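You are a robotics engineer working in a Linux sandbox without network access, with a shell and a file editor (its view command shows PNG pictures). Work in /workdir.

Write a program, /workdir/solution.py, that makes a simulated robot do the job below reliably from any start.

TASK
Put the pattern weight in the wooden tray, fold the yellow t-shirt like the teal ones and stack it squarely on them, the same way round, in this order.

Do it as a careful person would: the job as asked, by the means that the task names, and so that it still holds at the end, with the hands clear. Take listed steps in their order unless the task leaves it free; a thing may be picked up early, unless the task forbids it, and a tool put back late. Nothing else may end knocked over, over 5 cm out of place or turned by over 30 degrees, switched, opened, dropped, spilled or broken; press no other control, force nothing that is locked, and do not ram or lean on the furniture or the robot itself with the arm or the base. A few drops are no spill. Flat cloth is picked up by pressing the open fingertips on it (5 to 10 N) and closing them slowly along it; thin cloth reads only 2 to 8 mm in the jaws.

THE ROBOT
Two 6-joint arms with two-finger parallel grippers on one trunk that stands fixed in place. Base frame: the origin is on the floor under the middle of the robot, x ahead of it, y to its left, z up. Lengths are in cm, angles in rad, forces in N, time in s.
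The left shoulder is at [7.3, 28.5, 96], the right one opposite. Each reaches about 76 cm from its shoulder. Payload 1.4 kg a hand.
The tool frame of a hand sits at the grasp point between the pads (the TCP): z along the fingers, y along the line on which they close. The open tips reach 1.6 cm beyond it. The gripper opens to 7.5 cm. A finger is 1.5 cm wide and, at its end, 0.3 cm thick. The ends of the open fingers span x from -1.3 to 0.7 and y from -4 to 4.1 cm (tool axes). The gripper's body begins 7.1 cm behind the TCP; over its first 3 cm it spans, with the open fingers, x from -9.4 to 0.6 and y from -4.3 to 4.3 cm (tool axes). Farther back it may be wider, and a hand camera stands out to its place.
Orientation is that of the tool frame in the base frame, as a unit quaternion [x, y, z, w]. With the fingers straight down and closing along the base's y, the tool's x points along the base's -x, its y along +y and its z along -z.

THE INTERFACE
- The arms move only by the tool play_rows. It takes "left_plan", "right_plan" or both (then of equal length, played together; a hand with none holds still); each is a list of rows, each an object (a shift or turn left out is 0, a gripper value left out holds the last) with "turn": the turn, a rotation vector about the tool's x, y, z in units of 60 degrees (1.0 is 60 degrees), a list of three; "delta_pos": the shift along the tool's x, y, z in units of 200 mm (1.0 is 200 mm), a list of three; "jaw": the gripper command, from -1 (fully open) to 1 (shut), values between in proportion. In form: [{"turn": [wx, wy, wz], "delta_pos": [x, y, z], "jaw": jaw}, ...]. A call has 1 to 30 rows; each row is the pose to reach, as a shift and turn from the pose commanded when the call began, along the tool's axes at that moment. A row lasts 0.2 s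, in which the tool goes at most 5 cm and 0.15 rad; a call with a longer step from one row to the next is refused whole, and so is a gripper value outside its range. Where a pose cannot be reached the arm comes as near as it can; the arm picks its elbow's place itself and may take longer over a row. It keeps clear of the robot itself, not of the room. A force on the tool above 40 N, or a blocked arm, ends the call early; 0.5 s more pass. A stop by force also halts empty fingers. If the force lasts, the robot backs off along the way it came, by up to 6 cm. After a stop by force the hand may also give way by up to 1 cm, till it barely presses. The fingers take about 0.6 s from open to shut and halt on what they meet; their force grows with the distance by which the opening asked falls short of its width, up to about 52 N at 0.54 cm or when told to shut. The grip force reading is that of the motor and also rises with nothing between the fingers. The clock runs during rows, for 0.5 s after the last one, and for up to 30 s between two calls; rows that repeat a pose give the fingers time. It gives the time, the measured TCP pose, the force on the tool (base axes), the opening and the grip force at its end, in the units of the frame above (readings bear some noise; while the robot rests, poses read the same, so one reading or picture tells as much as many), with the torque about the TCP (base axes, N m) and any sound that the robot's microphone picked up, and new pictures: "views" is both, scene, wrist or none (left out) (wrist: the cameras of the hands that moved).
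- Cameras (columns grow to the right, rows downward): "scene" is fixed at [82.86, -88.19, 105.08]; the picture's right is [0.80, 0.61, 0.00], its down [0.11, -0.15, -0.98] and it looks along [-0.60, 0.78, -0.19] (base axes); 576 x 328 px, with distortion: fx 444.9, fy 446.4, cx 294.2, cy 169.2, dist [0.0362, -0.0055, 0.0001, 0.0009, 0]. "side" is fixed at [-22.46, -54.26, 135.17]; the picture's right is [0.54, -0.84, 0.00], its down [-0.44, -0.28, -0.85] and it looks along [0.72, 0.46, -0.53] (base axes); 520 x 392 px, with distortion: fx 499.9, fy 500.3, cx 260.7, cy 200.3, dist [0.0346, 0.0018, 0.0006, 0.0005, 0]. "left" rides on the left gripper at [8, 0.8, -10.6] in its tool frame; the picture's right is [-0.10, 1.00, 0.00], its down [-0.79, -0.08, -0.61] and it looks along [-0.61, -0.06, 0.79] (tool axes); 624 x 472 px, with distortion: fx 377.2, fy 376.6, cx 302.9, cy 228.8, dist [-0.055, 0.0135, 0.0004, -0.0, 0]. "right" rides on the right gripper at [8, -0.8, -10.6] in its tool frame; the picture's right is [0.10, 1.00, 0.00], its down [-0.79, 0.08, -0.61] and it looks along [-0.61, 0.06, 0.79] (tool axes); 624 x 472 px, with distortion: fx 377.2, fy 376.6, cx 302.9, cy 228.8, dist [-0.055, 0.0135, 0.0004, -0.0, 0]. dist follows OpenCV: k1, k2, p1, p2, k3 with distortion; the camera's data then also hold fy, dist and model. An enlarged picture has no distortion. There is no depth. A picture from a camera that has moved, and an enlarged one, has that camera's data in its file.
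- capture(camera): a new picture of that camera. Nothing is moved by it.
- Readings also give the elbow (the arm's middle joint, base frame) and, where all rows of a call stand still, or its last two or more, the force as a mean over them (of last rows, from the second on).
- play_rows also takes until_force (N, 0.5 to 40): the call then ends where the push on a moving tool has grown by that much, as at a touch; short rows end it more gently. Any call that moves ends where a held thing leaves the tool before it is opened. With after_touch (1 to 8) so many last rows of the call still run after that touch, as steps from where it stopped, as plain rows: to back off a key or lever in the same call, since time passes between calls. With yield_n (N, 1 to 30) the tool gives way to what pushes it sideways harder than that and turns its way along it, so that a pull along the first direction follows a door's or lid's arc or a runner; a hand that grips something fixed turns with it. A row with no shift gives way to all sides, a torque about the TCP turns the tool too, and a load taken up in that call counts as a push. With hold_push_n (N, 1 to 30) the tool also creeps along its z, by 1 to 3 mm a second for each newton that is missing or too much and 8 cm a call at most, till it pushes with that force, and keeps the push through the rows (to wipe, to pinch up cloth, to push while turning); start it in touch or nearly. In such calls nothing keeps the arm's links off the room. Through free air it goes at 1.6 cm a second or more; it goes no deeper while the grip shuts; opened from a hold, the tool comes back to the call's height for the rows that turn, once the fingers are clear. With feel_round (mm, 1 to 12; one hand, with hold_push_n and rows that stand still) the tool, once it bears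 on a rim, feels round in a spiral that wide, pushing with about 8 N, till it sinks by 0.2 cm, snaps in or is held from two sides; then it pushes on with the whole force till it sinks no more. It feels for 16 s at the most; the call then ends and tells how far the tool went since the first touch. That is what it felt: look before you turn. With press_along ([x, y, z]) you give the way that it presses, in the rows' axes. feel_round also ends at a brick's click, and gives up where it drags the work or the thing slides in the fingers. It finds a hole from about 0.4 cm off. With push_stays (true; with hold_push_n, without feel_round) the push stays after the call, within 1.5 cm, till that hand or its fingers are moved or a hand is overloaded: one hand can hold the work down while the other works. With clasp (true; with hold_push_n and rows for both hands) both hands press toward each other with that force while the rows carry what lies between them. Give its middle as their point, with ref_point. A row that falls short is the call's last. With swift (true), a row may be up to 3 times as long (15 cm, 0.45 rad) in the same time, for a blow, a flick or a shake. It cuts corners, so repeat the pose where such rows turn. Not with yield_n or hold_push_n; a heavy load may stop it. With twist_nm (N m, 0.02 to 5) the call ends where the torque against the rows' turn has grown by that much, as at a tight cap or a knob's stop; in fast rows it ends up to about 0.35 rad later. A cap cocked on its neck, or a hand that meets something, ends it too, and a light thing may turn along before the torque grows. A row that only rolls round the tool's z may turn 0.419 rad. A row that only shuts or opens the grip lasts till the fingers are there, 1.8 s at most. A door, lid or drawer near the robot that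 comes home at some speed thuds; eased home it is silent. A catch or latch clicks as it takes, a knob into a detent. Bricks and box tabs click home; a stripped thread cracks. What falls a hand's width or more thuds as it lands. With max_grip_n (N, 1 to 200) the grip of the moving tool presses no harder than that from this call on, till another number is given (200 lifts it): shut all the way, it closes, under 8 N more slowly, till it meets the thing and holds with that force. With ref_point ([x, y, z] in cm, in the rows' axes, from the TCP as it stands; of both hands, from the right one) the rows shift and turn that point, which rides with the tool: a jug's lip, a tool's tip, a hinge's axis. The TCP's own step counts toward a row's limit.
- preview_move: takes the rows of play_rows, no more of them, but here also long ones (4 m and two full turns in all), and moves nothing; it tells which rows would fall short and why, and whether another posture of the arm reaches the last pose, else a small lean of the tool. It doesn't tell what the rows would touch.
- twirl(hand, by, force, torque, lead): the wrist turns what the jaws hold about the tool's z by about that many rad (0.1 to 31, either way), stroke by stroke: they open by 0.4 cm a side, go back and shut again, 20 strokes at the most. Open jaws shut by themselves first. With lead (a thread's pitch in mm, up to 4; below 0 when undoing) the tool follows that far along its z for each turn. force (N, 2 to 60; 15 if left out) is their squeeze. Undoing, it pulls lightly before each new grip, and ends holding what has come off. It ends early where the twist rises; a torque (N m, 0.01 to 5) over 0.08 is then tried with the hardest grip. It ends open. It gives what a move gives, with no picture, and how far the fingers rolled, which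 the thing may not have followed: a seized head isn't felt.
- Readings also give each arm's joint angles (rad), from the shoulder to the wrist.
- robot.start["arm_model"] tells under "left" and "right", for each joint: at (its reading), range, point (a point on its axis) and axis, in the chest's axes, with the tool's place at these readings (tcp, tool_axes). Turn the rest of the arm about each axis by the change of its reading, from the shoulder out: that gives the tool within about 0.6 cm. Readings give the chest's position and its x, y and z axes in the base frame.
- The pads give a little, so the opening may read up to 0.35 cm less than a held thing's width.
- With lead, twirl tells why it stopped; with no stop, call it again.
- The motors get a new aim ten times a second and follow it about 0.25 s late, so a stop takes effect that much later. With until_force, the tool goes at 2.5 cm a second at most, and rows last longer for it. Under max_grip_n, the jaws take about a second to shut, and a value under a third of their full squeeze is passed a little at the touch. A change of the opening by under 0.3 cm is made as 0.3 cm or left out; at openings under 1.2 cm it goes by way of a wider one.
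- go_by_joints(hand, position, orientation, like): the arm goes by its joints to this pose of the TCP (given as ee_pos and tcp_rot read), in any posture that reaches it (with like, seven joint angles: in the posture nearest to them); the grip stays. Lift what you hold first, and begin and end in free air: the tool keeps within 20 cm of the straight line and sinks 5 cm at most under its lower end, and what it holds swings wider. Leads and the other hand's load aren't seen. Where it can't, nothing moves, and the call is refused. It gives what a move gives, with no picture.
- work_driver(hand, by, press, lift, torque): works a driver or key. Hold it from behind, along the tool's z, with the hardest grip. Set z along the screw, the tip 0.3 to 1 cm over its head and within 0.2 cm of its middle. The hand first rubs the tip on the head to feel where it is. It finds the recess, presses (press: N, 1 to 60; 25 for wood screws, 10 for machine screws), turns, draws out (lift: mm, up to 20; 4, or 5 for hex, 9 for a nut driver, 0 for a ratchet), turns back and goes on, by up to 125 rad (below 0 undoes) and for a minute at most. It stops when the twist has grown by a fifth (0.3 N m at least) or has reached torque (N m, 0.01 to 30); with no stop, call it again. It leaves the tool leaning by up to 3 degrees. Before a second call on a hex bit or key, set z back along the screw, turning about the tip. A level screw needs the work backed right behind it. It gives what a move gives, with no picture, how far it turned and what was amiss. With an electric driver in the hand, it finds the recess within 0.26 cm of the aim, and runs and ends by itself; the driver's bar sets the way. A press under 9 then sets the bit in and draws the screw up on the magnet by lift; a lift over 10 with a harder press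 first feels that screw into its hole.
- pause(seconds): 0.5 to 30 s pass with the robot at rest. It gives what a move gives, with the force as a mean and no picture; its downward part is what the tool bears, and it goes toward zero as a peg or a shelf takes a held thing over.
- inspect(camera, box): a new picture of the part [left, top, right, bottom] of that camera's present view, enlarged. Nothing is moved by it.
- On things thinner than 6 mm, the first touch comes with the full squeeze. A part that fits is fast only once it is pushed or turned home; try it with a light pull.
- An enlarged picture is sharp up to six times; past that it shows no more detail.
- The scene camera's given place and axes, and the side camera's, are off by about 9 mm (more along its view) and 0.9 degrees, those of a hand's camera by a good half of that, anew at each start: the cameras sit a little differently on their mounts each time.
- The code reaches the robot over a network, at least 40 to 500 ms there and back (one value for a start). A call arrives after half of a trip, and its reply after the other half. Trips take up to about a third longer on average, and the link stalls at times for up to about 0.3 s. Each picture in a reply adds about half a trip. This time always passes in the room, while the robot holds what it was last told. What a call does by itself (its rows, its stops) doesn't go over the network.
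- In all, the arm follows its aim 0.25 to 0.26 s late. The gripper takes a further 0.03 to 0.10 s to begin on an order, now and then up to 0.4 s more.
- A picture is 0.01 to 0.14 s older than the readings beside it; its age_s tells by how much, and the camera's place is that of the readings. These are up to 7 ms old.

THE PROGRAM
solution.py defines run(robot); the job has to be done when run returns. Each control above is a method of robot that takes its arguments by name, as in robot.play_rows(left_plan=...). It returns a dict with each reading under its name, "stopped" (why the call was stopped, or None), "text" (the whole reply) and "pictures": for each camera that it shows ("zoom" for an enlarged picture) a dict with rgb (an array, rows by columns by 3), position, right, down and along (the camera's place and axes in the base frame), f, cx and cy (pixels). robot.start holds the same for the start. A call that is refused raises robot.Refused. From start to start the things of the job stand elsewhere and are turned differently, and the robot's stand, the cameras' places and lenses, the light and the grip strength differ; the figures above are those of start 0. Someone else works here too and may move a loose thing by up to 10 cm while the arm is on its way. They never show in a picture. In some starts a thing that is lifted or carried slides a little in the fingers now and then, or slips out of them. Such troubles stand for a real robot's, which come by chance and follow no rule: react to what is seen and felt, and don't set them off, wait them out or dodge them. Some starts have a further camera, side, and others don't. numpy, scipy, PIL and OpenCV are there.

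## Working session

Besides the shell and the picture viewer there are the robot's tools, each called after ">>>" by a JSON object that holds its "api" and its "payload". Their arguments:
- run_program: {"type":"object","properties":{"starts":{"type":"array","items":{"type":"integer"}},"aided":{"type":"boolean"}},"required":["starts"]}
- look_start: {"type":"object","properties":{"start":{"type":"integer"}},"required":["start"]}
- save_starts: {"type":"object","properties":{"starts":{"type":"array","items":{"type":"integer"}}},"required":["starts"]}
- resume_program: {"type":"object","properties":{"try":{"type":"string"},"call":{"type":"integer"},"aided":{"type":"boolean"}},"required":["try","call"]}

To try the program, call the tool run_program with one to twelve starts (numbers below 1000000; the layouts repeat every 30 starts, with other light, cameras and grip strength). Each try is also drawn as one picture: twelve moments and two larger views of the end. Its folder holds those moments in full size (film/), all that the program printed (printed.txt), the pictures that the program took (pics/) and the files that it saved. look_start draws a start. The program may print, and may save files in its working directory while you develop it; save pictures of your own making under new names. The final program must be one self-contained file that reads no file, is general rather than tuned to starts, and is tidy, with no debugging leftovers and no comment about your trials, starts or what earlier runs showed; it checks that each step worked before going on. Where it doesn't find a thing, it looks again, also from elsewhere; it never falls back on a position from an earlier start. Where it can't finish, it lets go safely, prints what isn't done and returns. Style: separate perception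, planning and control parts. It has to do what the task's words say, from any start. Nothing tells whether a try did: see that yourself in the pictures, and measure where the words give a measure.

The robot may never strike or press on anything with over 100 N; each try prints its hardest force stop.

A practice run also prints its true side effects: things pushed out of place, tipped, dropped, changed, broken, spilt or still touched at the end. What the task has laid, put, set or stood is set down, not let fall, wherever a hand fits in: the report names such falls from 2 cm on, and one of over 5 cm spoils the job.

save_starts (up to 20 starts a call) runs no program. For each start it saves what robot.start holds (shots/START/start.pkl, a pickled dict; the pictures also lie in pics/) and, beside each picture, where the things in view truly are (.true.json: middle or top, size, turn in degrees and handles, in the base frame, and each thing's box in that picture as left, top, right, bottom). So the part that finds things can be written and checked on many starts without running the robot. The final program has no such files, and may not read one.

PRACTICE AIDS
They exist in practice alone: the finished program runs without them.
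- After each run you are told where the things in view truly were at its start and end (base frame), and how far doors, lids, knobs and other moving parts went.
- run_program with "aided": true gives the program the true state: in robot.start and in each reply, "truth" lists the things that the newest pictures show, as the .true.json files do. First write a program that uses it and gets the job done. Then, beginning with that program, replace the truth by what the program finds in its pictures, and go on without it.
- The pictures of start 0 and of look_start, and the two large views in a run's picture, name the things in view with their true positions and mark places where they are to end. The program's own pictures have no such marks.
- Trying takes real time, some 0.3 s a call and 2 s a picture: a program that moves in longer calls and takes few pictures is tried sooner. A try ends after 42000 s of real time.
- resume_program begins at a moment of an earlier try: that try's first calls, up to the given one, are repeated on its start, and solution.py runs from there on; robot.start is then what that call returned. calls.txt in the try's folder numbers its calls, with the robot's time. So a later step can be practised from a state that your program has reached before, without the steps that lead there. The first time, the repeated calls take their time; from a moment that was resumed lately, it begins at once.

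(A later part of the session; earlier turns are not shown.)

```bash
cd /workdir/dev && cat src/h_job.py
```

```text
# ======================================================================================
# The job
# ======================================================================================

class Bench:
    """The robot at its table: looks around, and knows where the things last stood."""

    def __init__(self, robot):
        self.arms = Arms(robot)
        self.eyes = self.reach = self.viewpoints = None
        self.table = self.tray = self.pile = self.weight = self.cloth = None

    def survey(self):
        """Look over the whole table, calibrate the arms on these pictures and find the things."""
        arms, views = self.arms, []
        arms.rest()
        for swing in (0, -14, 8):
            for postures in SURVEY:
                arms.travel({hand: mirrored(hand, np.add(posture, (swing, 0, 0, 0, 0, 0))) for hand, posture in zip(HANDS, postures)},
                            JAW_OPEN, settle=4, views='wrist')
                arms.learn_friction()
                views += [arms.view(hand) for hand in HANDS]
            arms.rest()
            missing = self.settle_in(views)
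            if not missing:
                return
        raise Unfinished(f'{missing} is not to be seen')

    def settle_in(self, views):
        """Find the things in these views; gives the name of one that they do not show."""
        self.eyes = Eyes(views)
        self.reach = self.arms.reach = Reach(self.eyes.models)
        chart = TableMap([self.eyes.prepare(view) for view in views], Frame(np.array([50.0, -8.0]), 0.0), (96, 156), 3, 1.0)
        self.weight = find_weight(chart)
        cloth, teal = find_cloth(chart, self.weight), find_teal(chart)
        if cloth is None or teal is None:
            return 'the yellow t-shirt' if cloth is None else 'the teal pile'
        self.cloth, self.pile = Patch(chart, cloth), fit_box(chart.outline(teal))
        self.table = find_table(chart, self.cloth.middle)
        self.tray = find_tray(chart, self.table)
        if self.tray is None:
            return 'the wooden tray'
        self.viewpoints = Viewpoints(self.eyes, self.has_room)
        return None

    def has_room(self, points):
        """Whether these points of a hand stay over the part of the table that is in use, and off the trunk."""
        local = self.table.local(points[:, :2])
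        ends = self.table.local([self.tray.frame.origin, self.pile.frame.origin])[:, 1]
        return bool(local[:, 0].max() < 55 and ends.min() - 30 < local[:, 1].min() and local[:, 1].max() < ends.max() + 20
                    and points[:, 0].min() > 14)

    def keep_clear(self, of_pile):
        """Have the grippers' bodies and cameras kept off the tray with its weight, and perhaps off the pile."""
        weight = Box(Frame(self.weight, 0.0), np.full(2, 2 * WEIGHT_RADIUS))
        self.reach.obstacles = [(self.tray, TRAY_RIM), (weight, TRAY_FLOOR + WEIGHT_HEIGHT)] + [(self.pile, PILE_HEIGHT)] * of_pile

    def grip_place(self, wanted, depth, room):
        """The nearest place so deep within the cloth that is on the table, with so much room from the tray and the pile."""
        places = self.cloth.chart.places
        free = (self.table.local(places)[..., 0] > 1.2) & (np.minimum(self.tray.distance(places), self.pile.distance(places)) > room)
        return self.cloth.inner_point(wanted, depth, free)

    def photograph(self, centre, radius, count, hands=HANDS):
        """Views of a disc on the table, taken with one hand at a time."""
        chosen, views = self.viewpoints.choose(centre, radius, count, hands), []
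        for hand in sorted(hands, key=lambda hand: -length(self.arms.aim[hand] - REST[hand])):
            postures = [q for who, q in chosen if who == hand]
            while postures:
                postures.sort(key=lambda q: length(q - self.arms.aim[hand]))
                try:
                    self.arms.rest([other_hand(hand)])
                    self.arms.travel({hand: postures[0]}, JAW_OPEN, settle=4, views='wrist')
                    views.append(self.eyes.prepare(self.arms.view(hand)))
                except Blocked:
                    self.arms.let_go()
                del postures[0]
        if not views:
            raise Unfinished('the arms cannot move to look')
        return views

    def chart(self, centre, radius, count, height, scale=5, hands=HANDS):
        views = self.photograph(centre, radius, count, hands)
        return TableMap(views, Frame(np.array(centre, float), self.table.angle), (2 * radius + 12,) * 2, scale, height)

    def see(self, name, find, centre, radius, count, height, hands=HANDS):
        """A thing's patch, sought ever more widely until the whole of it is seen."""
        for _ in range(4):
            chart = self.chart(centre, radius, count, height, 6 if radius < 35 else 3, hands)
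            mask = find(chart)
            if mask is not None:
                inside = np.pad(chart.seen[1:-1, 1:-1], 1) | (self.table.local(chart.places)[..., 0] < 0)
                if (grown(mask, 2) & ~inside).sum() < 4 * chart.scale:
                    return Patch(chart, mask)
                centre = chart.places[mask].mean(0)
            radius, count, hands = radius + (6 if mask is not None else 18), count + 2, HANDS
        raise Unfinished(f'{name} is lost from sight')

    def see_cloth(self, centre, radius, count, height=0.8):
        self.cloth = self.see('the yellow t-shirt', functools.partial(find_cloth, weight=self.weight), centre, radius, count, height)
        return self.cloth


class WeightStep:
    """Puts the pattern weight in the tray, by way of a spot in the middle if no arm reaches both."""
    EASY_TILT, MOST_TILT = 0.5, 0.73
    GRIP_HEIGHT, CARRY_HEIGHT, USUAL_SAG = 0.25, 1.5, 1.0

    def __init__(self, bench):
        self.bench, self.arms, self.reach = bench, bench.arms, bench.reach
        self.beyond = 0.1

    def run(self):
        bench, self.reach.obstacles = self.bench, []
        if bench.weight is None:
            bench.weight = bench.cloth.middle
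            self.look_again()
        for _ in range(12):
            try:
                self.move_on()
            except Blocked:
                self.arms.let_go()
            if self.is_done():
                return
        raise Unfinished('the pattern weight would not go into the tray')

    def is_done(self):
        self.look_again()
        return self.bench.tray.distance(self.bench.weight) < -WEIGHT_RADIUS

    def look_again(self):
        bench = self.bench
        for radius, count in ((16, 3), (30, 6), (45, 10)):
            chart = bench.chart(bench.weight, radius, count, 1.0, 4)
            weight = find_weight(chart)
            if weight is not None:
                bench.weight = weight
                if length(weight - bench.tray.frame.origin) > 8:
                    chart = bench.chart(bench.tray.frame.origin, 20, 3, 1.0, 4)
                bench.tray = find_tray(chart, bench.table) or bench.tray
                return
        raise Unfinished('the pattern weight is lost from sight')

    def strain(self, hand, tilt, height, place):
        return self.reach.strains({hand: Pose(at_height(place, height), outward(hand, place), tilt)}).max()

    def tilts(self, hand, place):
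        """The tilts with which this hand can work at this place while the other one rests."""
        return {tilt for tilt in np.arange(-0.4, self.MOST_TILT, 0.02) if not any(self.strain(hand, tilt, height, place) for height in (0, 5))}

    def move_on(self):
        """Carry the weight to the tray, or to where it can be taken anew for that."""
        bench = self.bench
        terrain = Terrain(bench.table, [(bench.cloth.distance, 7.0), (bench.pile.distance, 4.2), (bench.tray.distance, TRAY_RIM)])
        handover = terrain.handover(bench.weight)
        spots = bench.tray.frame.world([(x * (bench.tray.size[0] / 2 - 5.5), 0) for x in (0, -1, 1)])
        options = []
        for hand in HANDS:
            taking = self.tilts(hand, bench.weight)
            for goals in (spots, [handover] * (length(handover - bench.weight) > 6)):
                ways = [(abs(tilt) + 0.03 * length(goal - goals[0]), tilt, goal) for goal in goals for tilt in taking & self.tilts(hand, goal)]
                if ways:
                    cost, tilt, goal = min(ways, key=lambda way: way[0])
                    places, heights = terrain.route(bench.weight, goal, functools.partial(self.strain, hand, tilt, 2.0))
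                    cost += self.EASY_TILT * (goals is not spots) + 0.15 * max(heights.max() - TRAY_RIM, 0)
                    options.append((cost, hand, tilt, places, heights, goals is spots))
        if not options:
            raise Unfinished('the pattern weight or its tray is out of reach')
        _, hand, tilt, *way = min(options, key=lambda option: option[0])
        if self.pick_up(hand, tilt):
            self.carry(hand, *way)

    def sight(self, hand):
        """The hand's present picture as a map of what lies around its fingers."""
        view = self.bench.eyes.prepare(self.arms.view(hand))
        return TableMap([view], Frame(self.arms.tip(hand)[:2], 0.0), (30, 30), 8, 0.7)

    def pick_up(self, hand, tilt):
        """Grip the weight by its foot; after a miss, the next grip reaches a little more or less far."""
        bench, arms = self.bench, self.arms

        def above(height):
            away = outward(hand, bench.weight)
            return {hand: Pose(at_height(bench.weight + (self.beyond + 0.5 * tilt) * heading(away), height), away, tilt)}

        arms.rest([other_hand(hand)])
        arms.go(above(12), JAW_OPEN)
        for height in (8.0, 4.5):
            for _ in range(3):
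                arms.glide([above(height)], settle=3, views='wrist')
                seen = find_weight(self.sight(hand))
                if seen is None:
                    return False
                moved, bench.weight = length(seen - bench.weight), seen
                if moved < 1.2:
                    break
        arms.glide([above(self.GRIP_HEIGHT)], 6.0, settle=2)
        arms.jaws([hand], 0.0, settle=1)
        if self.holds(hand):
            return True
        self.beyond = (self.beyond + 1.4) % 2.1 - 0.7
        arms.let_go([hand])
        return False

    def holds(self, hand):
        return abs(self.arms.opening(hand) - 2 * WEIGHT_RADIUS + 0.2) < 0.7

    def carry(self, hand, places, heights, into_tray):
        bench, arms = self.bench, self.arms
        held, grip = arms.pose[hand], arms.tip(hand)[2] - TABLE_Z

        def over(place, height):
            return {hand: Pose(at_height(place, grip + height), outward(hand, place), held.tilt)}

        track = [over(place, height + self.CARRY_HEIGHT) for place, height in zip(places, heights)]
        sag = self.USUAL_SAG
        arms.glide([shifted(track[0], sag * UP)], 6.0)
        for first in range(0, len(track), 6):
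            bench.weight = arms.tip(hand)[:2]
            if not self.holds(hand):
                return arms.let_go([hand])
            sag = np.clip((sag + arms.pose[hand].tip[2] - arms.tip(hand)[2]) / 2, 0.5, 2.0)
            arms.follow([shifted(poses, sag * UP) for poses in track[first:first + 6]])
        floor = TRAY_FLOOR if into_tray else 0.0
        if into_tray and not self.is_over_tray(hand):
            back = np.flatnonzero(heights == heights.min())[-1]
            arms.follow([shifted(poses, sag * UP) for poses in track[back:][::-1]])
            places, floor = places[:back + 1], 0.0
        bench.weight = places[-1]
        arms.glide([over(places[-1], floor - 0.25)], 4.0, settle=1)
        return arms.let_go([hand])

    def is_over_tray(self, hand):
        """Whether there is wood all around the held weight, as far as the hand's camera sees."""
        self.arms.play({hand: [self.arms.aim[hand]]}, settle=1, views='wrist')
        chart = self.sight(hand)
        near = chart.seen & (np.linalg.norm(chart.places - self.arms.tip(hand)[:2], axis=-1) < 4.0)
        return is_bare(chart.tones)[near].sum() < 0.1 * near.sum() + 1
```

```bash
cd /workdir/dev && cat src/f_plan.py src/f_push.py
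```

```text
# ======================================================================================
# Planning: tool poses, paths and viewpoints
# ======================================================================================

class Unfinished(Exception):
    """A step of the job cannot be done."""


class Blocked(Exception):
    """A move cannot be made, or the robot ended it early."""


def mirrored(hand, degrees):
    """Joint angles from a posture given for both arms alike, with the azimuth counted inward."""
    side = SIDE[hand]
    return np.radians(degrees) * (-side, 1, 1, 1, side, side)


REST = {'left': mirrored('left', (0, -25, 118, 70, 0, 0)), 'right': mirrored('right', (-28, -25, 118, 70, 0, 0))}
SURVEY = (((20, 20, 90, 65, 0, 0), (-20, 20, 90, 65, 0, 0)),
          ((60, 20, 100, 80, 60, 35), (-40, 20, 70, 80, 0, 105)),
          ((70, 0, 85, 80, 40, 105), (-30, 0, 95, 80, 45, 80)),
          ((35, 35, 70, 75, -10, -50), (-40, 0, 85, 80, -20, -105)),
          ((35, 20, 60, 80, -40, -105), (-35, 0, 100, 80, -50, -70)),
          ((10, 10, 65, 80, -55, -105), (-20, 0, 70, 80, -60, -105)),
          ((-10, 0, 100, 80, -20, -105), (20, 20, 60, 80, -40, -105)),
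          ((-5, 10, 100, 60, -30, -70), (20, 35, 70, 75, -10, -50)),
          ((15, 45, 55, 55, 15, 20), (50, 20, 100, 80, 55, 45)),
          ((5, 0, 100, 80, 0, 0), (65, 0, 85, 80, 50, 105)),
          ((28, 0, 100, 80, 40, 70), (15, 45, 55, 55, 15, 20)))


@dataclass
class Pose:
    """Where the fingertips are and how the tool is turned.

    The fingers point by tilt toward the direction yaw; they close across it, and level unless there is a lean.
    """
    tip: np.ndarray
    yaw: float
    tilt: float = 0.0
    lean: float = 0.0

    def axes(self):
        return rot_z(self.yaw) @ rot_y(-self.tilt) @ TOOL_DOWN @ rot_x(self.lean)

    def angles(self):
        return np.array([self.yaw, self.tilt, self.lean])

    def slant(self):
        """The angle between the fingers and straight down."""
        return math.acos(math.cos(self.tilt) * math.cos(self.lean))

    def moved(self, shift):
        return Pose(self.tip + shift, *self.angles())

    def toward(self, other, share):
        return Pose(self.tip + share * (other.tip - self.tip), *(self.angles() + share * (other.angles() - self.angles())))


def shifted(poses, shift):
    return {hand: pose.moved(shift) for hand, pose in poses.items()}


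def outward(hand, place):
    return bearing(place[:2] - SHOULDER[hand][:2])


def reach_distance(hand, places):
    return np.linalg.norm(np.asarray(places)[..., :2] - SHOULDER[hand][:2], axis=-1)


def closing_yaw(hand, place, closing):
    """The more comfortable of the two yaws at which the fingers close along this direction."""
    return outward(hand, place) + wrap(closing + math.pi / 2 - outward(hand, place), math.pi)


class Reach:
    """Finds joint angles and tool orientations for the calibrated arms; an arm that is not named rests."""
    JOINT_MARGIN, BODY_GAP, ARM_GAP, RESTING_GAP, TABLE_GAP = 0.07, 0.5, 3.0, 5.5, 0.3
    TOLERANCE, RAISED_BEND = 0.03, 0.25
    LOOSE, LEVEL = np.array([1.0, 1.0, 1.5]), np.array([1.0, 1.0, 5.0])

    def __init__(self, models):
        self.models, self.obstacles = models, []
        self.resting = {hand: arm_balls(hand, REST[hand]) for hand in HANDS}

    def joints(self, hand, pose):
        axes = pose.axes()
        return self.models[hand].joints(pose.tip - TIP_Z * axes[:, 2], axes)

    def pose(self, hand, q):
        place, axes = self.models[hand].tool(q, 0)
        yaw, tilt, lean = Rotation.from_matrix(axes @ TOOL_DOWN).as_euler('ZYX')
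        return Pose(place + TIP_Z * axes[:, 2], outward(hand, place) + wrap(yaw - outward(hand, place)), -tilt, -lean)

    def strains(self, poses):
        """By how much these poses overstep each limit, in rad or what is like it; 0 where they don't."""
        balls, found = dict(self.resting), []
        for hand, pose in poses.items():
            q = self.joints(hand, pose)
            balls[hand] = arm_balls(hand, q + self.models[hand].offset)
            bend = self.RAISED_BEND * min(max(pose.tip[2] - TABLE_Z - 14, 0) / 8, 1)
            below = min([lowest_point(balls[hand], 13)] + [box_gap(balls[hand], *obstacle) for obstacle in self.obstacles])
            found += [self.JOINT_MARGIN - joint_margins(q) + (0, 0, bend, 0, 0, 0),
                      [(self.BODY_GAP - body_gap(arm_balls(hand, q))) / 15, (self.TABLE_GAP - below) / 15]]
        least = self.ARM_GAP if len(poses) == 2 else self.RESTING_GAP
        found.append((least - ball_gaps(balls['left'], balls['right']).min(1)) / 15)
        return np.maximum(np.concatenate(found), 0)

    def gap(self, poses):
        return arm_gap({**REST, **{hand: self.joints(hand, pose) for hand, pose in poses.items()}})

    def reaches(self, poses):
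        return self.strains(poses).max() < self.TOLERANCE

    def settle(self, wanted, stiffness=LOOSE, start=None):
        """Poses at the wanted places, turned as little from the wanted orientations as the arms need, or None."""
        if not self.strains(wanted).any():
            return wanted
        aim, weights = np.concatenate([pose.angles() for pose in wanted.values()]), np.tile(stiffness, len(wanted))

        def poses_at(angles):
            return {hand: Pose(wanted[hand].tip, *own) for hand, own in zip(wanted, angles.reshape(-1, 3))}

        def misfits(angles):
            return np.concatenate([weights * (angles - aim), 25 * self.strains(poses_at(angles))])

        easy = {hand: Pose(pose.tip, outward(hand, pose.tip), 0.6) for hand, pose in wanted.items()}
        for first in (start or wanted, easy):
            angles = np.concatenate([first[hand].angles() for hand in wanted])
            poses = poses_at(optimize.least_squares(misfits, angles, xtol=2e-3, ftol=2e-3, max_nfev=25).x)
            if self.reaches(poses):
                return poses
        return None

    def track(self, rows, stiffness, start):
        """Settled poses for a list of wanted ones, each sought from the one before."""
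        track = [start]
        for wanted in rows:
            poses = self.settle(wanted, stiffness, track[-1])
            if poses is None:
                raise Blocked(f'{[np.round(pose.tip).tolist() for pose in wanted.values()]} is out of reach')
            track.append(poses)
        return track[1:]


def rows_through(stations, speed):
    """Evenly paced poses per hand, one for each row, along stations of which the first is the present one."""
    keys = np.array([[[*station[hand].tip, *station[hand].angles()] for hand in stations[0]] for station in stations])
    legs = np.linalg.norm(np.diff(keys, axis=0) * (1, 1, 1, 15, 10, 10), axis=2).max(1)
    run = np.concatenate([[0], np.cumsum(legs + 1e-6)])
    steps = math.ceil(run[-1] / speed / 0.2) + 1
    pace = np.cumsum(np.minimum(np.minimum(np.arange(steps), np.arange(steps)[::-1]) + 0.7, 2.0))
    values = interpolate.interp1d(run / run[-1], keys, axis=0)(pace / pace[-1])
    return [{hand: Pose(own[:3], *own[3:]) for hand, own in zip(stations[0], row)} for row in values]


def joint_path(starts, goals, clearance):
    """An eased path of joint angles per hand, raised where it would dip toward the table."""
    steps = 2
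    for hand, goal in goals.items():
        way = length(forward(hand, goal)[0] - forward(hand, starts[hand])[0])
        steps = max(steps, math.ceil(way / 6), math.ceil(length(goal - starts[hand]) / 0.24))
    paths = {}
    for hand, goal in goals.items():
        floor = min(clearance, *(lowest_point(arm_balls(hand, q)) for q in (starts[hand], goal)))
        paths[hand] = []
        for i in range(steps):
            q = starts[hand] + ease((i + 1) / steps) * (goal - starts[hand])
            for _ in range(30):
                if lowest_point(arm_balls(hand, q)) > floor - 0.01:
                    break
                q = q - (0, 0.015, 0.005, 0, 0, 0)
            paths[hand].append(q)
    return paths


def gaps_along(starts, paths):
    """The gap between the arms at each step of their paths."""
    return [arm_gap({**starts, **dict(zip(paths, step))}) for step in zip(*paths.values())]


class Viewpoints:
    """Chooses arm postures from which the hand cameras see given places well."""

    def __init__(self, eyes, allowed):
        self.eyes, self.options = eyes, []
        postures = itertools.product(range(-50, 81, 10), ((0, 65), (0, 85), (0, 100), (20, 50), (20, 70), (20, 90), (40, 40), (40, 60), (55, 35)),
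                                     (60, 80), range(-60, 61, 20), (-105, -70, -35, 0, 35, 70, 105))
        for (azimuth, arm, *wrist), hand in itertools.product(postures, HANDS):
            q = mirrored(hand, (azimuth, *arm, *wrist))
            place, axes = eyes.models[hand].tool(q, 0)
            shift, turn = eyes.mounts[hand]
            if (axes @ turn)[2, 2] < -0.8 and place[2] > TABLE_Z + 18 and allowed(arm_balls(hand, q)[10:]):
                if arm_gap({**REST, hand: q}) > 5 and body_gap(arm_balls(hand, q)) > 1:
                    self.options.append((hand, q, place + axes @ shift, axes @ turn))
        self.places, self.axes = (np.array([option[i] for option in self.options]) for i in (2, 3))
        self.is_left = np.array([option[0] == 'left' for option in self.options])

    def quality(self, points):
        """How well each option sees each point, from 0 to 1."""
        offsets = points - self.places[:, None]
        local, distance = offsets @ self.axes, np.linalg.norm(offsets, axis=-1)
        visible = np.zeros(distance.shape, bool)
        for hand, own in zip(HANDS, (self.is_left, ~self.is_left)):
            free = np.pad(~grown(self.eyes.grippers[hand], 16)[10:-10, 10:-10], 10)
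            pixels = (local[own] / np.maximum(local[own][..., 2:], 1e-3)) @ self.eyes.lenses[hand].T
            visible[own] = free[np.clip(pixels[..., 1], 0, free.shape[0] - 1).astype(int),
                                np.clip(pixels[..., 0], 0, free.shape[1] - 1).astype(int)]
        return visible * np.clip((-offsets[..., 2] / distance - 0.6) / 0.4, 0, 1) * np.minimum(1, 42 / distance)

    def choose(self, centre, radius, count, hands=HANDS):
        """So many postures, from different places, that together cover this disc on the table."""
        grid = np.array(list(itertools.product(np.linspace(-1, 1, 13), repeat=2)))
        points = np.array([at_height(centre + radius * g, 1.0) for g in grid if length(g) <= 1.01])
        quality = self.quality(points) * np.array([option[0] in hands for option in self.options])[:, None]
        covered, fresh, chosen = np.zeros(len(points)), np.ones(len(quality)), []
        for _ in range(count):
            best = int(np.argmax(fresh * ((1 - np.exp(-1.5 * quality)) @ np.exp(-1.5 * covered))))
            covered += quality[best]
            fresh *= np.clip(np.linalg.norm(self.places - self.places[best], axis=1) / 9, 0, 1)
            chosen.append(self.options[best][:2])
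        return chosen


class Terrain:
    """A coarse grid of the table, for carrying something low and around what lies there."""
    STEP = 2.0

    def __init__(self, table, obstacles):
        """Each obstacle is a function that gives the distance to it, and its height."""
        self.places = np.stack(np.meshgrid(np.arange(10, 80, self.STEP), np.arange(-70, 60, self.STEP), indexing='ij'), -1)
        self.edge = table.local(self.places)[..., 0]
        distances = np.array([distance(self.places) for distance, _ in obstacles])
        self.room = np.minimum(distances.min(0), self.edge)
        self.heights = np.max([height * np.clip((7.5 - d) / 3, 0, 1) for d, (_, height) in zip(distances, obstacles)], axis=0)

    def cell(self, place):
        return int(np.linalg.norm(self.places - place, axis=-1).argmin())

    def handover(self, start):
        """A free spot that both hands reach with ease."""
        far = np.max([reach_distance(hand, self.places) for hand in HANDS], axis=0)
        cost = np.maximum(far, 50) + 0.15 * np.linalg.norm(self.places - start, axis=-1) + 6 * np.maximum(7 - self.room, 0)
        return self.places.reshape(-1, 2)[cost.argmin()]

    def route(self, start, goal, strain):
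        """Places from start to goal, and the height that has to be cleared at each; strain tells the arm's at a place."""
        strains = np.apply_along_axis(strain, -1, self.places)
        cost = (1 + 2 * self.heights + 5 * np.maximum(4 - self.edge, 0) + 100 * (strains > 0) + 4 * grown(strains > 0, 1)).ravel()
        index = np.arange(cost.size).reshape(strains.shape)
        links = [(index[:-1], index[1:], 1.0), (index[:, :-1], index[:, 1:], 1.0),
                 (index[:-1, :-1], index[1:, 1:], 1.41), (index[:-1, 1:], index[1:, :-1], 1.41)]
        a, b, size = (np.concatenate([np.broadcast_to(link[i], link[0].shape).ravel() for link in links]) for i in range(3))
        graph = sparse.csr_matrix((size * (cost[a] + cost[b]), (a, b)), shape=(cost.size,) * 2)
        previous = sparse.csgraph.dijkstra(graph, directed=False, indices=self.cell(goal), return_predecessors=True)[1]
        cells = [self.cell(start)]
        while previous[cells[-1]] >= 0:
            cells.append(previous[cells[-1]])
        places = np.vstack([start, start, self.places.reshape(-1, 2)[cells[1:-1]], goal, goal])
        places[1:-1] = ndimage.uniform_filter1d(places, 3, axis=0)[1:-1]
        return places, self.heights.ravel()[[self.cell(place) for place in places]]


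def choose_site(table, obstacles):
    """Where to spread the shirt: a frame at the place of its collar that points toward its hem."""
    body = np.array(list(itertools.product(np.linspace(2.5, PATTERN.LENGTH + 1, 8), np.linspace(-14, 14, 7))))
    sleeves = np.array(list(itertools.product((9, 16), (-19, -16, 16, 19))))
    best = []
    for x, y, angle in itertools.product(np.arange(23, 40, 1.0), np.arange(-39, 40, 1.5), np.radians(np.arange(-50, 51, 10))):
        site = Frame(np.array([x, y]), angle)
        far = max(reach_distance(hand, site.world((PATTERN.LENGTH - 3, 8 * SIDE[hand]))) for hand in HANDS)
        if far > 75:
            continue
        shoulders = {hand: site.world((4, 11 * SIDE[hand])) for hand in HANDS}
        cost = far + 5 * max(far - 68.5, 0) + 12 * abs(angle)
        cost += sum(1.5 * max(28 - reach_distance(hand, place), 0) + 3 * max(27 - place[0], 0) for hand, place in shoulders.items())
        for points, weight in ((site.world(body), 8.0), (site.world(sleeves), 2.0)):
            room = min(table.local(points)[:, 0].min(), *(box.distance(points).min() for box in obstacles))
            cost += weight * max(1.5 - room, 0)
        best.append((cost, site))
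    return min(best, key=lambda option: option[0])[1]


# ======================================================================================
# Planning: sliding the pile of folded shirts
# ======================================================================================

@dataclass
class Stroke:
    """A hand's push on the pile: toward which quarter of its frame, how far to the right of its middle, and how far.

    If on top, the pile is not pushed but drawn along by fingertips that are pressed on it.
    """
    hand: str
    quarter: float
    offset: float
    distance: float
    on_top: bool


class Pusher:
    """Plans pushes with the shut fingertips, which go ahead of the hand so that they touch the lowest shirt only."""
    GYRATION, GIVE = 7.2, 0.3
    RUN_UP, TIP_HEIGHT, LEAD, LEAST_LEAD = 3.0, 0.95, 0.55, 0.1
    RADII, ANGLES = np.arange(20, 72, 2.5), np.radians(np.arange(-180, 181, 15))
    SLANTS = sorted(itertools.product(np.arange(-0.6, 0.7, 0.15), (0.55, 0.4, 0.25, 0.1, 0.7, 0.85)),
                    key=lambda slant: abs(slant[0]) + 4 * abs(slant[1] - 0.55))

    PUSHES = [(quarter, offset, distance, 0) for quarter in range(4) for offset in (0, -1.3, 1.3, -2.6, 2.6, -4, 4)
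              for distance in (1.5, 3, 4.5, 6, 8, 10) if quarter != 2 or abs(offset) < 2]
    DRAWS = [(quarter, 0, distance, 1) for quarter in np.arange(0, 4, 0.25) for distance in (6, 10, 14, 18)]
    DRAW_RANGE = (40.0, 72.5)

    def __init__(self, reach):
        self.reach, self.leads = reach, {}
        for hand in HANDS:
            leads = [[self.best_lead(hand, SHOULDER[hand][:2] + (radius, 0), angle) for angle in self.ANGLES] for radius in self.RADII]
            self.leads[hand] = interpolate.RegularGridInterpolator((self.RADII, self.ANGLES), leads, bounds_error=False, fill_value=-1.0)

    def pose(self, hand, place, direction, side, tilt=0.0, lead=LEAD):
        """The pose that pushes at this place with the back of one finger or the other."""
        yaw = outward(hand, place) + wrap(direction + side * math.pi / 2 - outward(hand, place))
        return Pose(at_height(place - 0.3 * heading(direction), self.TIP_HEIGHT), yaw, tilt, side * lead)

    def best_lead(self, hand, place, direction):
        for (tilt, lead), side in itertools.product(self.SLANTS, (1, -1)):
            if joint_margins(self.reach.joints(hand, self.pose(hand, place, direction, side, tilt, lead))).min() > Reach.JOINT_MARGIN:
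                return min(lead, self.LEAD)
        return -1.0

    def lead(self, hand, places, directions):
        away = places - SHOULDER[hand][:2]
        return self.leads[hand](np.stack([np.linalg.norm(away, axis=-1), wrap(directions - np.arctan2(away[..., 1], away[..., 0]))], -1))

    def advance(self, states, quarter, offset, distance, on_top=False):
        """The pile's x, y and angle after a push, where it is touched then, and the push's direction."""
        turn = offset * np.maximum(distance, 0) / self.GYRATION ** 2
        direction = states[..., 2] + quarter * math.pi / 2
        middle = states[..., :2] + (distance * np.sinc(turn / 2 / math.pi))[..., None] * headings(direction + turn / 2)
        direction = direction + turn
        behind = np.where(on_top, 0, PILE_SIZE[quarter.astype(int) % 2] / 2)
        touch = middle - behind[..., None] * headings(direction) - offset[..., None] * headings(direction + math.pi / 2)
        return np.concatenate([middle, (states[..., 2] + turn)[..., None]], -1), touch, direction

    def awkwardness(self, hand, touch, direction, distance, on_top):
        lead, far = self.lead(hand, touch, direction), reach_distance(hand, touch)
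        pushing = (self.LEAD - lead) * (2 + distance) + 100 * (lead < self.LEAST_LEAD)
        drawing = 4.0 + 0.1 * distance + 100 * (np.clip(far, *self.DRAW_RANGE) != far)
        return np.where(on_top, drawing, pushing) + 0.003 * far

    def plan(self, start, miss, crowding, may_draw):
        """Strokes that bring the pile to where its miss is small.

        Both functions take rows of the pile's x, y and angle; crowding also takes where it is touched.
        """
        options = np.array(self.PUSHES + self.DRAWS * may_draw)
        quarter, offset, distance, on_top = options.T
        states, costs, plans = state_of(start)[None], np.zeros(1), [[]]
        best, visited = (8 * miss(states)[0], []), []
        for _ in range(11):
            cost, awkward = costs[:, None] + 5.0 + distance * (0.4 + 0.05 * np.abs(offset)), 0.0
            for way in (-self.RUN_UP * (1 - on_top), distance / 2, distance):
                after, touch, direction = self.advance(states[:, None], quarter, offset, way, on_top)
                awkward = awkward + np.array([self.awkwardness(hand, touch, direction, distance, on_top) for hand in HANDS])
                cost = cost + 10 * crowding(after, touch)
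            cost, hands = cost + awkward.min(0), awkward.argmin(0).ravel()
            outlook = (cost + miss(after)).ravel()
            if outlook.min() > best[0]:
                break
            order = np.argsort(outlook)
            cells = np.round(after.reshape(-1, 3)[order] / (2.5, 2.5, 0.15)) @ (1e6, 1e3, 1)
            firsts = np.sort(np.unique(cells, return_index=True)[1])
            firsts = firsts[~np.isin(cells[firsts], visited)][:400]
            visited, order = np.append(visited, cells[firsts]), order[firsts]
            order = np.append(order, np.argmin(cost + 8 * miss(after)))
            states, costs = after.reshape(-1, 3)[order], cost.ravel()[order]
            plans = [plans[before] + [Stroke(HANDS[hand], *options[k])]
                     for before, k, hand in zip(*np.divmod(order, len(options)), hands[order])]
            best = min(best, (costs[-1] + 8 * miss(states[-1]), plans[-1]), key=lambda option: option[0])
        return best[1]

    def outcome(self, frame, stroke):
        state = self.advance(state_of(frame), *(np.array(value) for value in (stroke.quarter, stroke.offset, stroke.distance)))[0]
        return Frame(state[:2], state[2])

    def rows(self, frame, stroke):
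        """The poses of a stroke from its run-up on."""
        hand, way = stroke.hand, stroke.distance + self.GIVE
        distances = np.linspace(-self.RUN_UP, way, math.ceil((way + self.RUN_UP) / 1.2) + 1)
        same = np.ones(len(distances), int)
        _, places, directions = self.advance(state_of(frame), stroke.quarter * same, stroke.offset * same, distances)
        options = []
        for side in (1, -1):
            track = []
            for place, direction in zip(places, directions):
                poses = self.reach.settle({hand: self.pose(hand, place, direction, side)}, np.array([3.0, 0.7, 2.0]), track[-1] if track else None)
                if poses is None or side * poses[hand].lean < 0:
                    break
                track.append(poses)
            turned = [abs(wrap(poses[hand].yaw - outward(hand, places[0]))) for poses in track]
            options.append((max(turned, default=0) - len(track), side, track))
        track = min(options)[2]
        if len(track) < 4:
            raise Blocked('the pile cannot be pushed from that side')
        return [shifted(poses, 0.7 * abs(poses[hand].tilt) * UP) for poses in track]


def state_of(frame):
    return np.array([*frame.origin, frame.angle])


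def on_pile(states, along, across):
    """Where a point of the pile lies, for rows of its x, y and angle."""
    return states[..., :2] + along * headings(states[..., 2]) + across * headings(states[..., 2] + math.pi / 2)


def miss_of(goal, tolerance, turn_tolerance):
    """A function that tells, for rows of the pile's x, y and angle, by how much they are off this goal."""
    def miss(states):
        beyond = np.maximum(np.abs(goal.local(states[..., :2])) - tolerance, 0).sum(-1)
        return beyond + 15 * np.maximum(np.abs(wrap(states[..., 2] - goal.angle)) - turn_tolerance, 0)

    return miss


def miss_of_reach(angle):
    """The same for the places where both hands can lay a shirt on the pile that they took up in this direction."""
    def miss(states):
        facing = np.mean([np.arctan2(states[..., 1] - place[1], states[..., 0] - place[0]) for place in SHOULDER.values()], axis=0)
        found = [15 * (np.abs(wrap(states[..., 2] - middle)) - most) for middle, most in ((angle, 1.25), (facing, 0.55))]
        for hand in HANDS:
            near, far = (on_pile(states, along, 6.5 * SIDE[hand]) for along in (-8.5, 13.0))
            found += [27 - near[..., 0], reach_distance(hand, far) - 66]
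        return np.maximum(found, 0).sum(0)

    return miss


def crowding_of(table, home, obstacles):
    """A function that tells how much the pile and the fingers that touch it lack room."""
    farthest_right = table.local(home.origin)[1] - 8

    def crowding(states, touch):
        on_table = table.local(states[..., :2])
        found = [7 - on_table[..., 0], farthest_right - on_table[..., 1], 26 - touch[..., 0]]
        for box in obstacles:
            rim = [box.distance(on_pile(states, *(corner * PILE_SIZE / 2))) for corner in np.array(list(itertools.product((-1, 0, 1), repeat=2)))]
            found += [3 - box.distance(touch), 1.2 - np.min(rim, axis=0)]
        return np.maximum(found, 0).sum(0)

    return crowding
```

```bash
cd /workdir/dev && cat src/i_spread.py src/j_fold.py src/k_stack.py src/z_run.py
```

```text
class SpreadStep:
    """Lays the shirt out flat and face down with its collar toward the robot, hanging it by each end in turn."""
    OPENING, INSET, ROOM = 4.0, 1.3, 3.7
    HEM_DROP, SHOULDER_DROP, CLEARANCE = 37.3, 34.2, 4.0
    HEAP_AREA, ROUGH_FIT, GOOD_FIT = 450.0, 42.0, 58.0
    ROUNDS = 20

    def __init__(self, bench):
        self.bench, self.arms, self.reach, self.hands = bench, bench.arms, bench.reach, ClothHands(bench.arms)
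        self.site = choose_site(bench.table, [bench.tray, bench.pile])
        self.middle = self.site.world((PATTERN.LENGTH / 2, 0))

    def run(self):
        """Gives how the shirt lies once it is ready to be folded."""
        held, mishaps = None, 0
        for tried in range(self.ROUNDS):
            patch = self.bench.see_cloth(*((self.middle, 26, 5) if held else (self.bench.cloth.middle, 18, 3)))
            lie = Lie.fitted(patch, self.site.angle + math.pi)
            if held == 'hem' and self.is_ready(lie, tried / self.ROUNDS):
                return lie
            try:
                held, mishaps = self.lay_again(lie, held, mishaps // 2), 0
            except Blocked:
                self.hands.put_down(self.middle)
                held, mishaps = None, mishaps + 1
        raise Unfinished('the yellow t-shirt would not lie flat')

    def is_ready(self, lie, patience):
        """Whether the shirt lies smooth and face down with both sleeves showing; more is let pass as patience runs out."""
        sleeves = min(lie.extent(side, 21, 29)[1] for side in (1, -1))
        return (lie.score > 72 - 15 * patience and lie.cover() > 0.98 and lie.creases() < 0.01 + 0.1 * patience
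                and sleeves > 15.5 - 4 * patience and abs(wrap(lie.frame.angle - math.pi - self.site.angle)) < 0.2 and not lie.is_face_up())

    def choices(self, lie, held):
        """Ends to hang the shirt by, each with a place per hand, the most promising first."""
        ends, patch = ('hem', 'shoulders') if held == 'shoulders' else ('shoulders', 'hem'), lie.patch
        corners = {'hem': [lie.hem_corner(side) for side in (-1, 1)], 'shoulders': [lie.shoulder(side) for side in (-1, 1)]}
        if lie.score > self.GOOD_FIT:
            order = -1 if lie.is_face_up() else 1
            yield from ((end, dict(zip(HANDS, corners[end][::order]))) for end in ends)
        if lie.score > (self.ROUGH_FIT if held == 'hem' else self.GOOD_FIT):
            yield from ((end, uncrossed(corners[end])) for end in ends)
        if held and patch.area > self.HEAP_AREA:
            yield ends[0], uncrossed(end_corners(patch, self.site.angle + (ends[0] == 'shoulders') * math.pi))
        yield 'shoulders', dict(zip(HANDS, far_corners(patch)))
        yield 'shoulders', uncrossed(far_corners(patch))

    def lay_again(self, lie, held, skipped):
        """Hang the shirt by an end and lay it, or heap it up where both hands reach it; gives the end that was held."""
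        for end, grips in itertools.islice(self.choices(lie, held), 2 * skipped, None):
            crossed = abs(pair_frame(grips).angle) > 1.7
            poses = self.poses_for({other_hand(hand): place for hand, place in grips.items()} if crossed else grips)
            if poses and crossed:
                poses = self.poses_for(self.hand_over(self.take(poses)))
                if not poses:
                    return None
            if poses:
                span = self.take(poses)
                self.push_out(span) if end == 'hem' else self.drag_in(span, held is None)
                return end
        self.hands.gather(self.bench.grip_place(self.middle, 2.5, self.ROOM), 0.0, lie.patch.middle, self.middle)
        return None

    def poses_for(self, grips):
        """Poses that pinch the cloth near a place per hand, or None."""
        places = {hand: self.bench.grip_place(place, self.INSET, self.ROOM) for hand, place in grips.items()}
        angle = pair_frame(places).angle
        return pinch_poses(self.reach, places, angle + math.pi / 2, 1.2 if abs(angle) < 1 else 0.3)

    def take(self, poses):
        """Pinch the cloth and lift it a little."""
        poses = self.hands.pinch(poses, self.OPENING, dict.fromkeys(HANDS, self.bench.cloth.middle), 10.0)
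        span = Span(poses)
        span.width = max(span.width - 0.5, 18)
        self.hands.carry([shifted(poses, 5 * UP)], 25)
        return span

    def hand_over(self, span):
        """Turn two places that the arms would have to cross for until they lie one behind the other; gives them then."""
        turn = 1.45 if span.frame.local(self.bench.cloth.middle)[0] < 0 else -1.45
        place = np.array([44, np.clip(self.middle[1] + 3, -6, 6)])
        spot = Frame(place + (max(15 - self.bench.table.local(place)[0], 0), 0), turn)
        halfway = Frame(spot.origin + (3, -9), (span.frame.angle + turn) / 2)
        self.hands.carry([span.loosely_at(between(halfway, spot, share), height) for share, height in ((0, 14), (0.6, 8), (0.9, 2), (1, 0))],
                         25, settle=1)
        grips = {other_hand(hand): self.arms.tip(hand)[:2] for hand in HANDS}
        self.hands.release(HANDS, self.OPENING)
        self.bench.see_cloth(spot.origin, 18, 3)
        return grips

    def drag_in(self, span, from_heap):
        """Lay the shirt from far to near, its hem first."""
        drop = self.SHOULDER_DROP
        last = span.limit(self.reach, self.site, np.arange(PATTERN.LENGTH - drop - 3 * from_heap, 15, 0.5), 0, 0.45)
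        first = span.limit(self.reach, self.site, np.arange(last + drop + 12, 20, -1.0), drop + self.CLEARANCE, 1.45)
        self.lay(span, first, last, drop)

    def push_out(self, span):
        """Lay the shirt from near to far, its collar first."""
        drop = self.HEM_DROP
        last = span.limit(self.reach, self.site, np.arange(drop, 20, -0.5), 0, 0.72)
        first = span.limit(self.reach, self.site, np.arange(21 - self.site.origin[0], 15, 1.0), drop + self.CLEARANCE, 1.0)
        self.lay(span, first, last, drop)

    def lay(self, span, first, last, drop):
        site, top, way = self.site, drop + self.CLEARANCE, np.sign(last - first)
        start = Frame(site.world((first, 0)), site.angle)
        self.hands.carry([span.loosely_at(between(span.frame, start, 0.4), 0.6 * top), span.at(site, first, top)], 35, settle=1)
        self.hands.stretch(span, site, first, top)
        path = [(first + 0.5 * way, drop + 1), (first + 3 * way, drop - 3), (last - 2.5 * way, 1.5), (last, 0.0)]
        self.hands.carry([span.at(site, along, height) for along, height in path], 25, settle=1)
        self.hands.release(HANDS, self.OPENING)


class FoldStep:
    """Folds the spread shirt: both sides in, then the collar's half over onto the hem's."""
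    FOLD_LINE, WIDEST, SWEEP_TO, SWEEP_DIP, SWEEP_HEIGHT = 9.3, 8.3, 5.2, -0.2, 0.4
    GRIP_APART, COLLAR_TO = 12.6, 1.0

    def __init__(self, bench):
        self.bench, self.arms, self.reach, self.hands = bench, bench.arms, bench.reach, ClothHands(bench.arms)

    def run(self, lie):
        for side in (1, -1):
            self.turn_in(lie, side, (22, 31), 7.5)
        self.roll_collar(self.tuck_in(lie))
        return Packet(self.bench.see_cloth(lie.frame.world((8, 0)), 13, 3, 1.5), wrap(lie.frame.angle - math.pi))

    def turn_in(self, lie, side, stretch, least_arc):
        """Take what reaches out farthest on a stretch of one side by its very tip, and lay it across the back."""
        place = self.bench.grip_place(lie.frame.world(lie.extent(side, *stretch) * (1, side)), 0.7, 2.6)
        along, across = lie.frame.local(place) * (1, side)
        poses = single_pinch(self.reach, place, bearing(lie.across))
        goals = dict.fromkeys(poses, lie.frame.world((along + 0.5, side * min(2 * self.FOLD_LINE - across, 3.0))))
        poses = self.hands.pinch(poses, 2.6, goals, drawn=1.0)
        self.hands.carry(carry_over(poses, goals, arc_profile(max(0.76 * (across - self.FOLD_LINE), least_arc)), 0.8, 0.6), 14, settle=1)
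        self.hands.release(list(poses), 1.6)

    def tuck_in(self, lie):
        """Turn or roll in what still stands out at the sides; gives how the strip lies then."""
        flaps = [(side, *flap) for flap in (((-2, 7), 12.2), ((21, 34), 10.3)) for side in (1, -1)]
        sweeps = [4.0, 4.0, 11.0, 18.0]
        while True:
            strip = Lie(self.bench.see_cloth(lie.frame.world((20, 0)), 21, 3, 1.0), lie.frame).centred()
            jutting = [(side, stretch, most) for side, stretch, most in flaps if strip.extent(side, *stretch)[1] > most]
            widths = {along: {hand: strip.extent(-SIDE[hand], along - 4, along + 3)[1] for hand in HANDS} for along in sweeps}
            wide = [along for along in sweeps if max(widths[along].values()) > self.WIDEST + 0.06 * along]
            if jutting:
                flaps.remove(jutting[0])
                self.turn_in(strip, *jutting[0][:2], 4.5)
            elif wide:
                sweeps.remove(wide[0])
                self.sweep(strip, wide[0], widths[wide[0]])
            else:
                return strip

    def sweep(self, strip, along, widths):
        """Stroke inward from both sides with shut fingertips; where a side is narrow enough, they only back it."""
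        def at(across, height):
            return {hand: Pose(at_height(strip.frame.world((along, -SIDE[hand] * across[hand])), height),
                               bearing(-strip.along), 0.35, SIDE[hand] * 0.2) for hand in HANDS}

        starts = {hand: width + 1.8 for hand, width in widths.items()}
        ends = {hand: self.SWEEP_TO if width > self.WIDEST - 0.3 else width for hand, width in widths.items()}
        self.arms.go(at(starts, 7), 0.0, settle=1)
        self.arms.glide([at(starts, self.SWEEP_DIP)], 10, settle=1)
        self.arms.glide([at(ends, self.SWEEP_HEIGHT)], 6, settle=1)
        self.arms.shift(HANDS, 8 * UP)

    def roll_collar(self, strip):
        """Take the strip by both corners at the collar and roll that half over."""
        places = {hand: self.bench.grip_place(strip.frame.world((36.0, -SIDE[hand] * self.GRIP_APART / 2)), 1.6, 2.6) for hand in HANDS}
        corners = {hand: strip.frame.local(place) for hand, place in places.items()}
        goals = {hand: strip.frame.world((self.COLLAR_TO + 0.7 * (34.8 - x), y)) for hand, (x, y) in corners.items()}
        poses = self.hands.pinch(edge_pinches(self.reach, places, bearing(-strip.along)), 3.0, dict.fromkeys(HANDS, strip.frame.world((26, 0))))
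        self.hands.carry(carry_over(poses, goals, roll_profile(6.5), 3.0), 14, settle=1)
        self.hands.release(HANDS, 2.5)


class PileMover:
    """Slides the teal pile over the table: to where both hands reach it, and back to its place."""
    PRESS_INSET, DRAW_LAG = 5.0, 2.0

    def __init__(self, bench):
        self.bench, self.arms, self.pusher = bench, bench.arms, Pusher(bench.reach)
        self.loaded, self.home = False, None

    def look(self, guess, count=2, hands=HANDS):
        find, height = functools.partial(find_teal, loaded=self.loaded), PILE_HEIGHT + (1.5 if self.loaded else -1)
        self.bench.pile = square_up(self.bench.see('the teal pile', find, guess.origin, 13, count, height, hands).outline, guess.angle)

    def fetch(self, packet):
        """Bring the pile to where the shirt in this box can be laid on it."""
        bench, last_seen = self.bench, self.bench.pile.frame.origin
        patch = bench.see('the teal pile', find_teal, last_seen, 15, 3, PILE_HEIGHT - 1)
        bench.pile = turned_to_collar(patch.chart.views, patch.outline, PILE_HEIGHT, (self.home or bench.table).angle)
        if self.home is None or length(bench.pile.frame.origin - last_seen) > 3:
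            self.home = bench.pile.frame
        self.slide(miss_of_reach(packet.frame.angle), [Box(packet.frame, packet.size + 3)])
        self.look(bench.pile.frame, 3)

    def put_back(self):
        self.slide(miss_of(self.home, 0.8, 0.1), [])

    def is_home(self):
        frame = self.bench.pile.frame
        return self.home is None or (length(frame.origin - self.home.origin) < 4.5 and abs(wrap(frame.angle - self.home.angle)) < 0.45)

    def slide(self, miss, obstacles):
        """Move the pile, looking after each stroke, until it misses its goal by little."""
        bench = self.bench
        bench.keep_clear(False)
        crowding = crowding_of(bench.table, self.home, [bench.tray, *obstacles])
        for _ in range(18):
            frame = bench.pile.frame
            strokes = self.pusher.plan(frame, miss, crowding, not self.loaded) if miss(state_of(frame)) > 0.6 else []
            if not strokes:
                return
            stroke, expected = strokes[0], self.pusher.outcome(frame, strokes[0])
            try:
                if stroke.on_top:
                    self.draw(stroke.hand, frame.origin, expected.origin - frame.origin)
                else:
                    self.push(stroke.hand, self.pusher.rows(frame, stroke))
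            except Blocked:
                self.arms.let_go()
            self.look(expected, 2, [stroke.hand])

    def draw(self, hand, middle, way):
        arms, away = self.arms, outward(hand, middle)
        place, lag = middle - self.PRESS_INSET * heading(away), self.DRAW_LAG * unit(way)

        def at(shift, height):
            return {hand: Pose(at_height(place + shift, height), away, 0.3)}

        arms.rest([other_hand(hand)])
        arms.go(at(0, 12), 6.5, settle=1)
        arms.glide([at(0, PILE_HEIGHT + 1.5)], 12)
        arms.glide([at(0, 0)], 4, settle=1)
        arms.glide([at(way + lag, 0), at(way + lag / 2, 2), at(way, PILE_HEIGHT + 1)], 8)
        arms.shift([hand], 7 * UP)

    def push(self, hand, rows):
        arms, back = self.arms, rows[-3][hand].tip - rows[-1][hand].tip
        arms.rest([other_hand(hand)])
        arms.go(shifted(rows[0], 10 * UP), 0.0, settle=1)
        arms.glide(rows[:1], 14)
        arms.follow(rows[1:], settle=1)
        arms.glide([shifted(rows[-1], back), shifted(rows[-1], back + 10 * UP)], 15)


class StackStep:
    """Has the pile slid within reach of both hands, lays the folded shirt on it and has it slid back."""
    GRIP_APART, GRIP_INSET, SPRING = 12.6, 1.3, 0.6
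    RISE, DESCENT = ((0, 3), (0, 10), (2, 18), (3, 24.5)), ((21, 24.5), (20, 20), (13, 14.5), (6, 12))

    def __init__(self, bench):
        self.bench, self.reach, self.hands = bench, bench.reach, ClothHands(bench.arms)
        self.mover = PileMover(bench)

    def run(self, packet, allowed):
        """Gives how badly the shirt has come to lie; if worse than allowed, it is taken off the pile again."""
        bench, frame = self.bench, packet.box.frame
        self.mover.fetch(packet.box)
        bench.keep_clear(True)
        try:
            self.lay_on(Packet(bench.see_cloth(frame.origin, 13, 3, 1.5), frame.angle).box)
        except Blocked:
            self.hands.put_down(frame.origin)
        self.mover.loaded = self.flaw() < allowed
        if not self.mover.loaded:
            self.take_off(frame.origin)
        self.mover.put_back()
        return self.flaw() if self.mover.loaded else math.inf

    def flaw(self):
        pile = self.bench.pile.frame
        packet = Packet(self.bench.see_cloth(pile.origin, 13, 3, PILE_HEIGHT + 1.5), pile.angle)
        return max(*packet.flaws(), packet.collar_flaw(), packet.misfit(pile))

    def take_off(self, spot):
        """Lift the shirt off the pile and onto this spot."""
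        bench = self.bench
        for _ in range(4):
            if bench.pile.distance(bench.cloth.outline).min() > 0 and bench.pile.distance(bench.cloth.middle) > 0:
                return
            place = bench.cloth.inner_point(bench.pile.frame.origin, 2.5)
            try:
                self.hands.gather(place, PILE_HEIGHT * (bench.pile.distance(place) < 2.0), bench.cloth.middle, spot)
            except Blocked:
                self.hands.put_down(spot)
            bench.see_cloth(spot, 20, 3)

    def lay_on(self, packet):
        """Lift the folded shirt by its fold, carry it beyond the pile and lower it there while drawing it over the top."""
        bench, frame, pile = self.bench, packet.frame, self.bench.pile.frame
        places = {hand: bench.grip_place(frame.world((-packet.size[0] / 2, SIDE[hand] * self.GRIP_APART / 2)), self.GRIP_INSET, 3.0)
                  for hand in HANDS}
        inward = {hand: place + heading(frame.angle) for hand, place in places.items()}
        poses = self.hands.pinch(edge_pinches(self.reach, places, frame.angle), 4.0, inward, 9.0)

        def over(base, along, height):
            return {hand: Pose(at_height(base.world(frame.local(pose.tip[:2]) + (along, 0)), height),
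                               pose.yaw + wrap(base.angle - frame.angle), pose.tilt, pose.lean) for hand, pose in poses.items()}

        halfway = over(between(frame, pile, 0.5), *np.mean([self.RISE[-1], self.DESCENT[0]], axis=0))
        self.hands.carry([over(frame, *station) for station in self.RISE] + [halfway, over(pile, *self.DESCENT[0])], 13, settle=2)
        descent = [*self.DESCENT[1:], (self.SPRING + 1.5, PILE_HEIGHT + 4), (self.SPRING, PILE_HEIGHT + 0.8)]
        self.hands.carry([over(pile, *station) for station in descent], 10, settle=1)
        self.hands.release(HANDS, 2.5)


class Job:
    """Takes the steps in their order, and knows which are still to do."""
    TASKS = {'weight': 'putting the pattern weight in the tray', 'shirt': 'folding the yellow t-shirt neatly and stacking it',
             'pile': 'putting the teal pile back in its place'}
    ALLOWED_FLAWS = (0.85, 0.9, 0.95, 1.0, 1.15, 3.0)

    def __init__(self, robot):
        self.bench, self.to_do = Bench(robot), {'weight', 'shirt'}

    def run(self):
        self.bench.survey()
        weight = WeightStep(self.bench)
        weight.run()
        self.to_do.remove('weight')
        self.fold_and_stack()
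        self.to_do.add('weight')
        if not weight.is_done():
            weight.run()
        self.to_do.remove('weight')

    def fold_and_stack(self):
        """Fold the shirt anew until it lies neatly on the pile, letting a little more pass each time."""
        stack = StackStep(self.bench)
        for allowed in self.ALLOWED_FLAWS:
            packet = self.fold()
            if packet is None or packet.flaws().max() > allowed:
                continue
            self.to_do.add('pile')
            flaw = stack.run(packet, allowed + 0.15)
            if stack.mover.is_home():
                self.to_do.remove('pile')
            if flaw < 1.2:
                self.to_do.remove('shirt')
            if flaw < math.inf:
                return

    def fold(self):
        bench = self.bench
        bench.keep_clear(True)
        try:
            return FoldStep(bench).run(SpreadStep(bench).run())
        except Blocked:
            ClothHands(bench.arms).put_down(bench.cloth.middle)
            return None

    def withdraw(self):
        arms = self.bench.arms
        arms.let_go()
        arms.rest()


def run(robot):
    job = Job(robot)
    for part in (job.run, job.withdraw):
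        try:
            part()
        except (Unfinished, Blocked, robot.Refused) as trouble:
            print(f'Stopped: {trouble}.')
    left = [words for task, words in job.TASKS.items() if task in job.to_do]
    print(f'Not done: {"; ".join(left)}.' if left else 'Done.')
```

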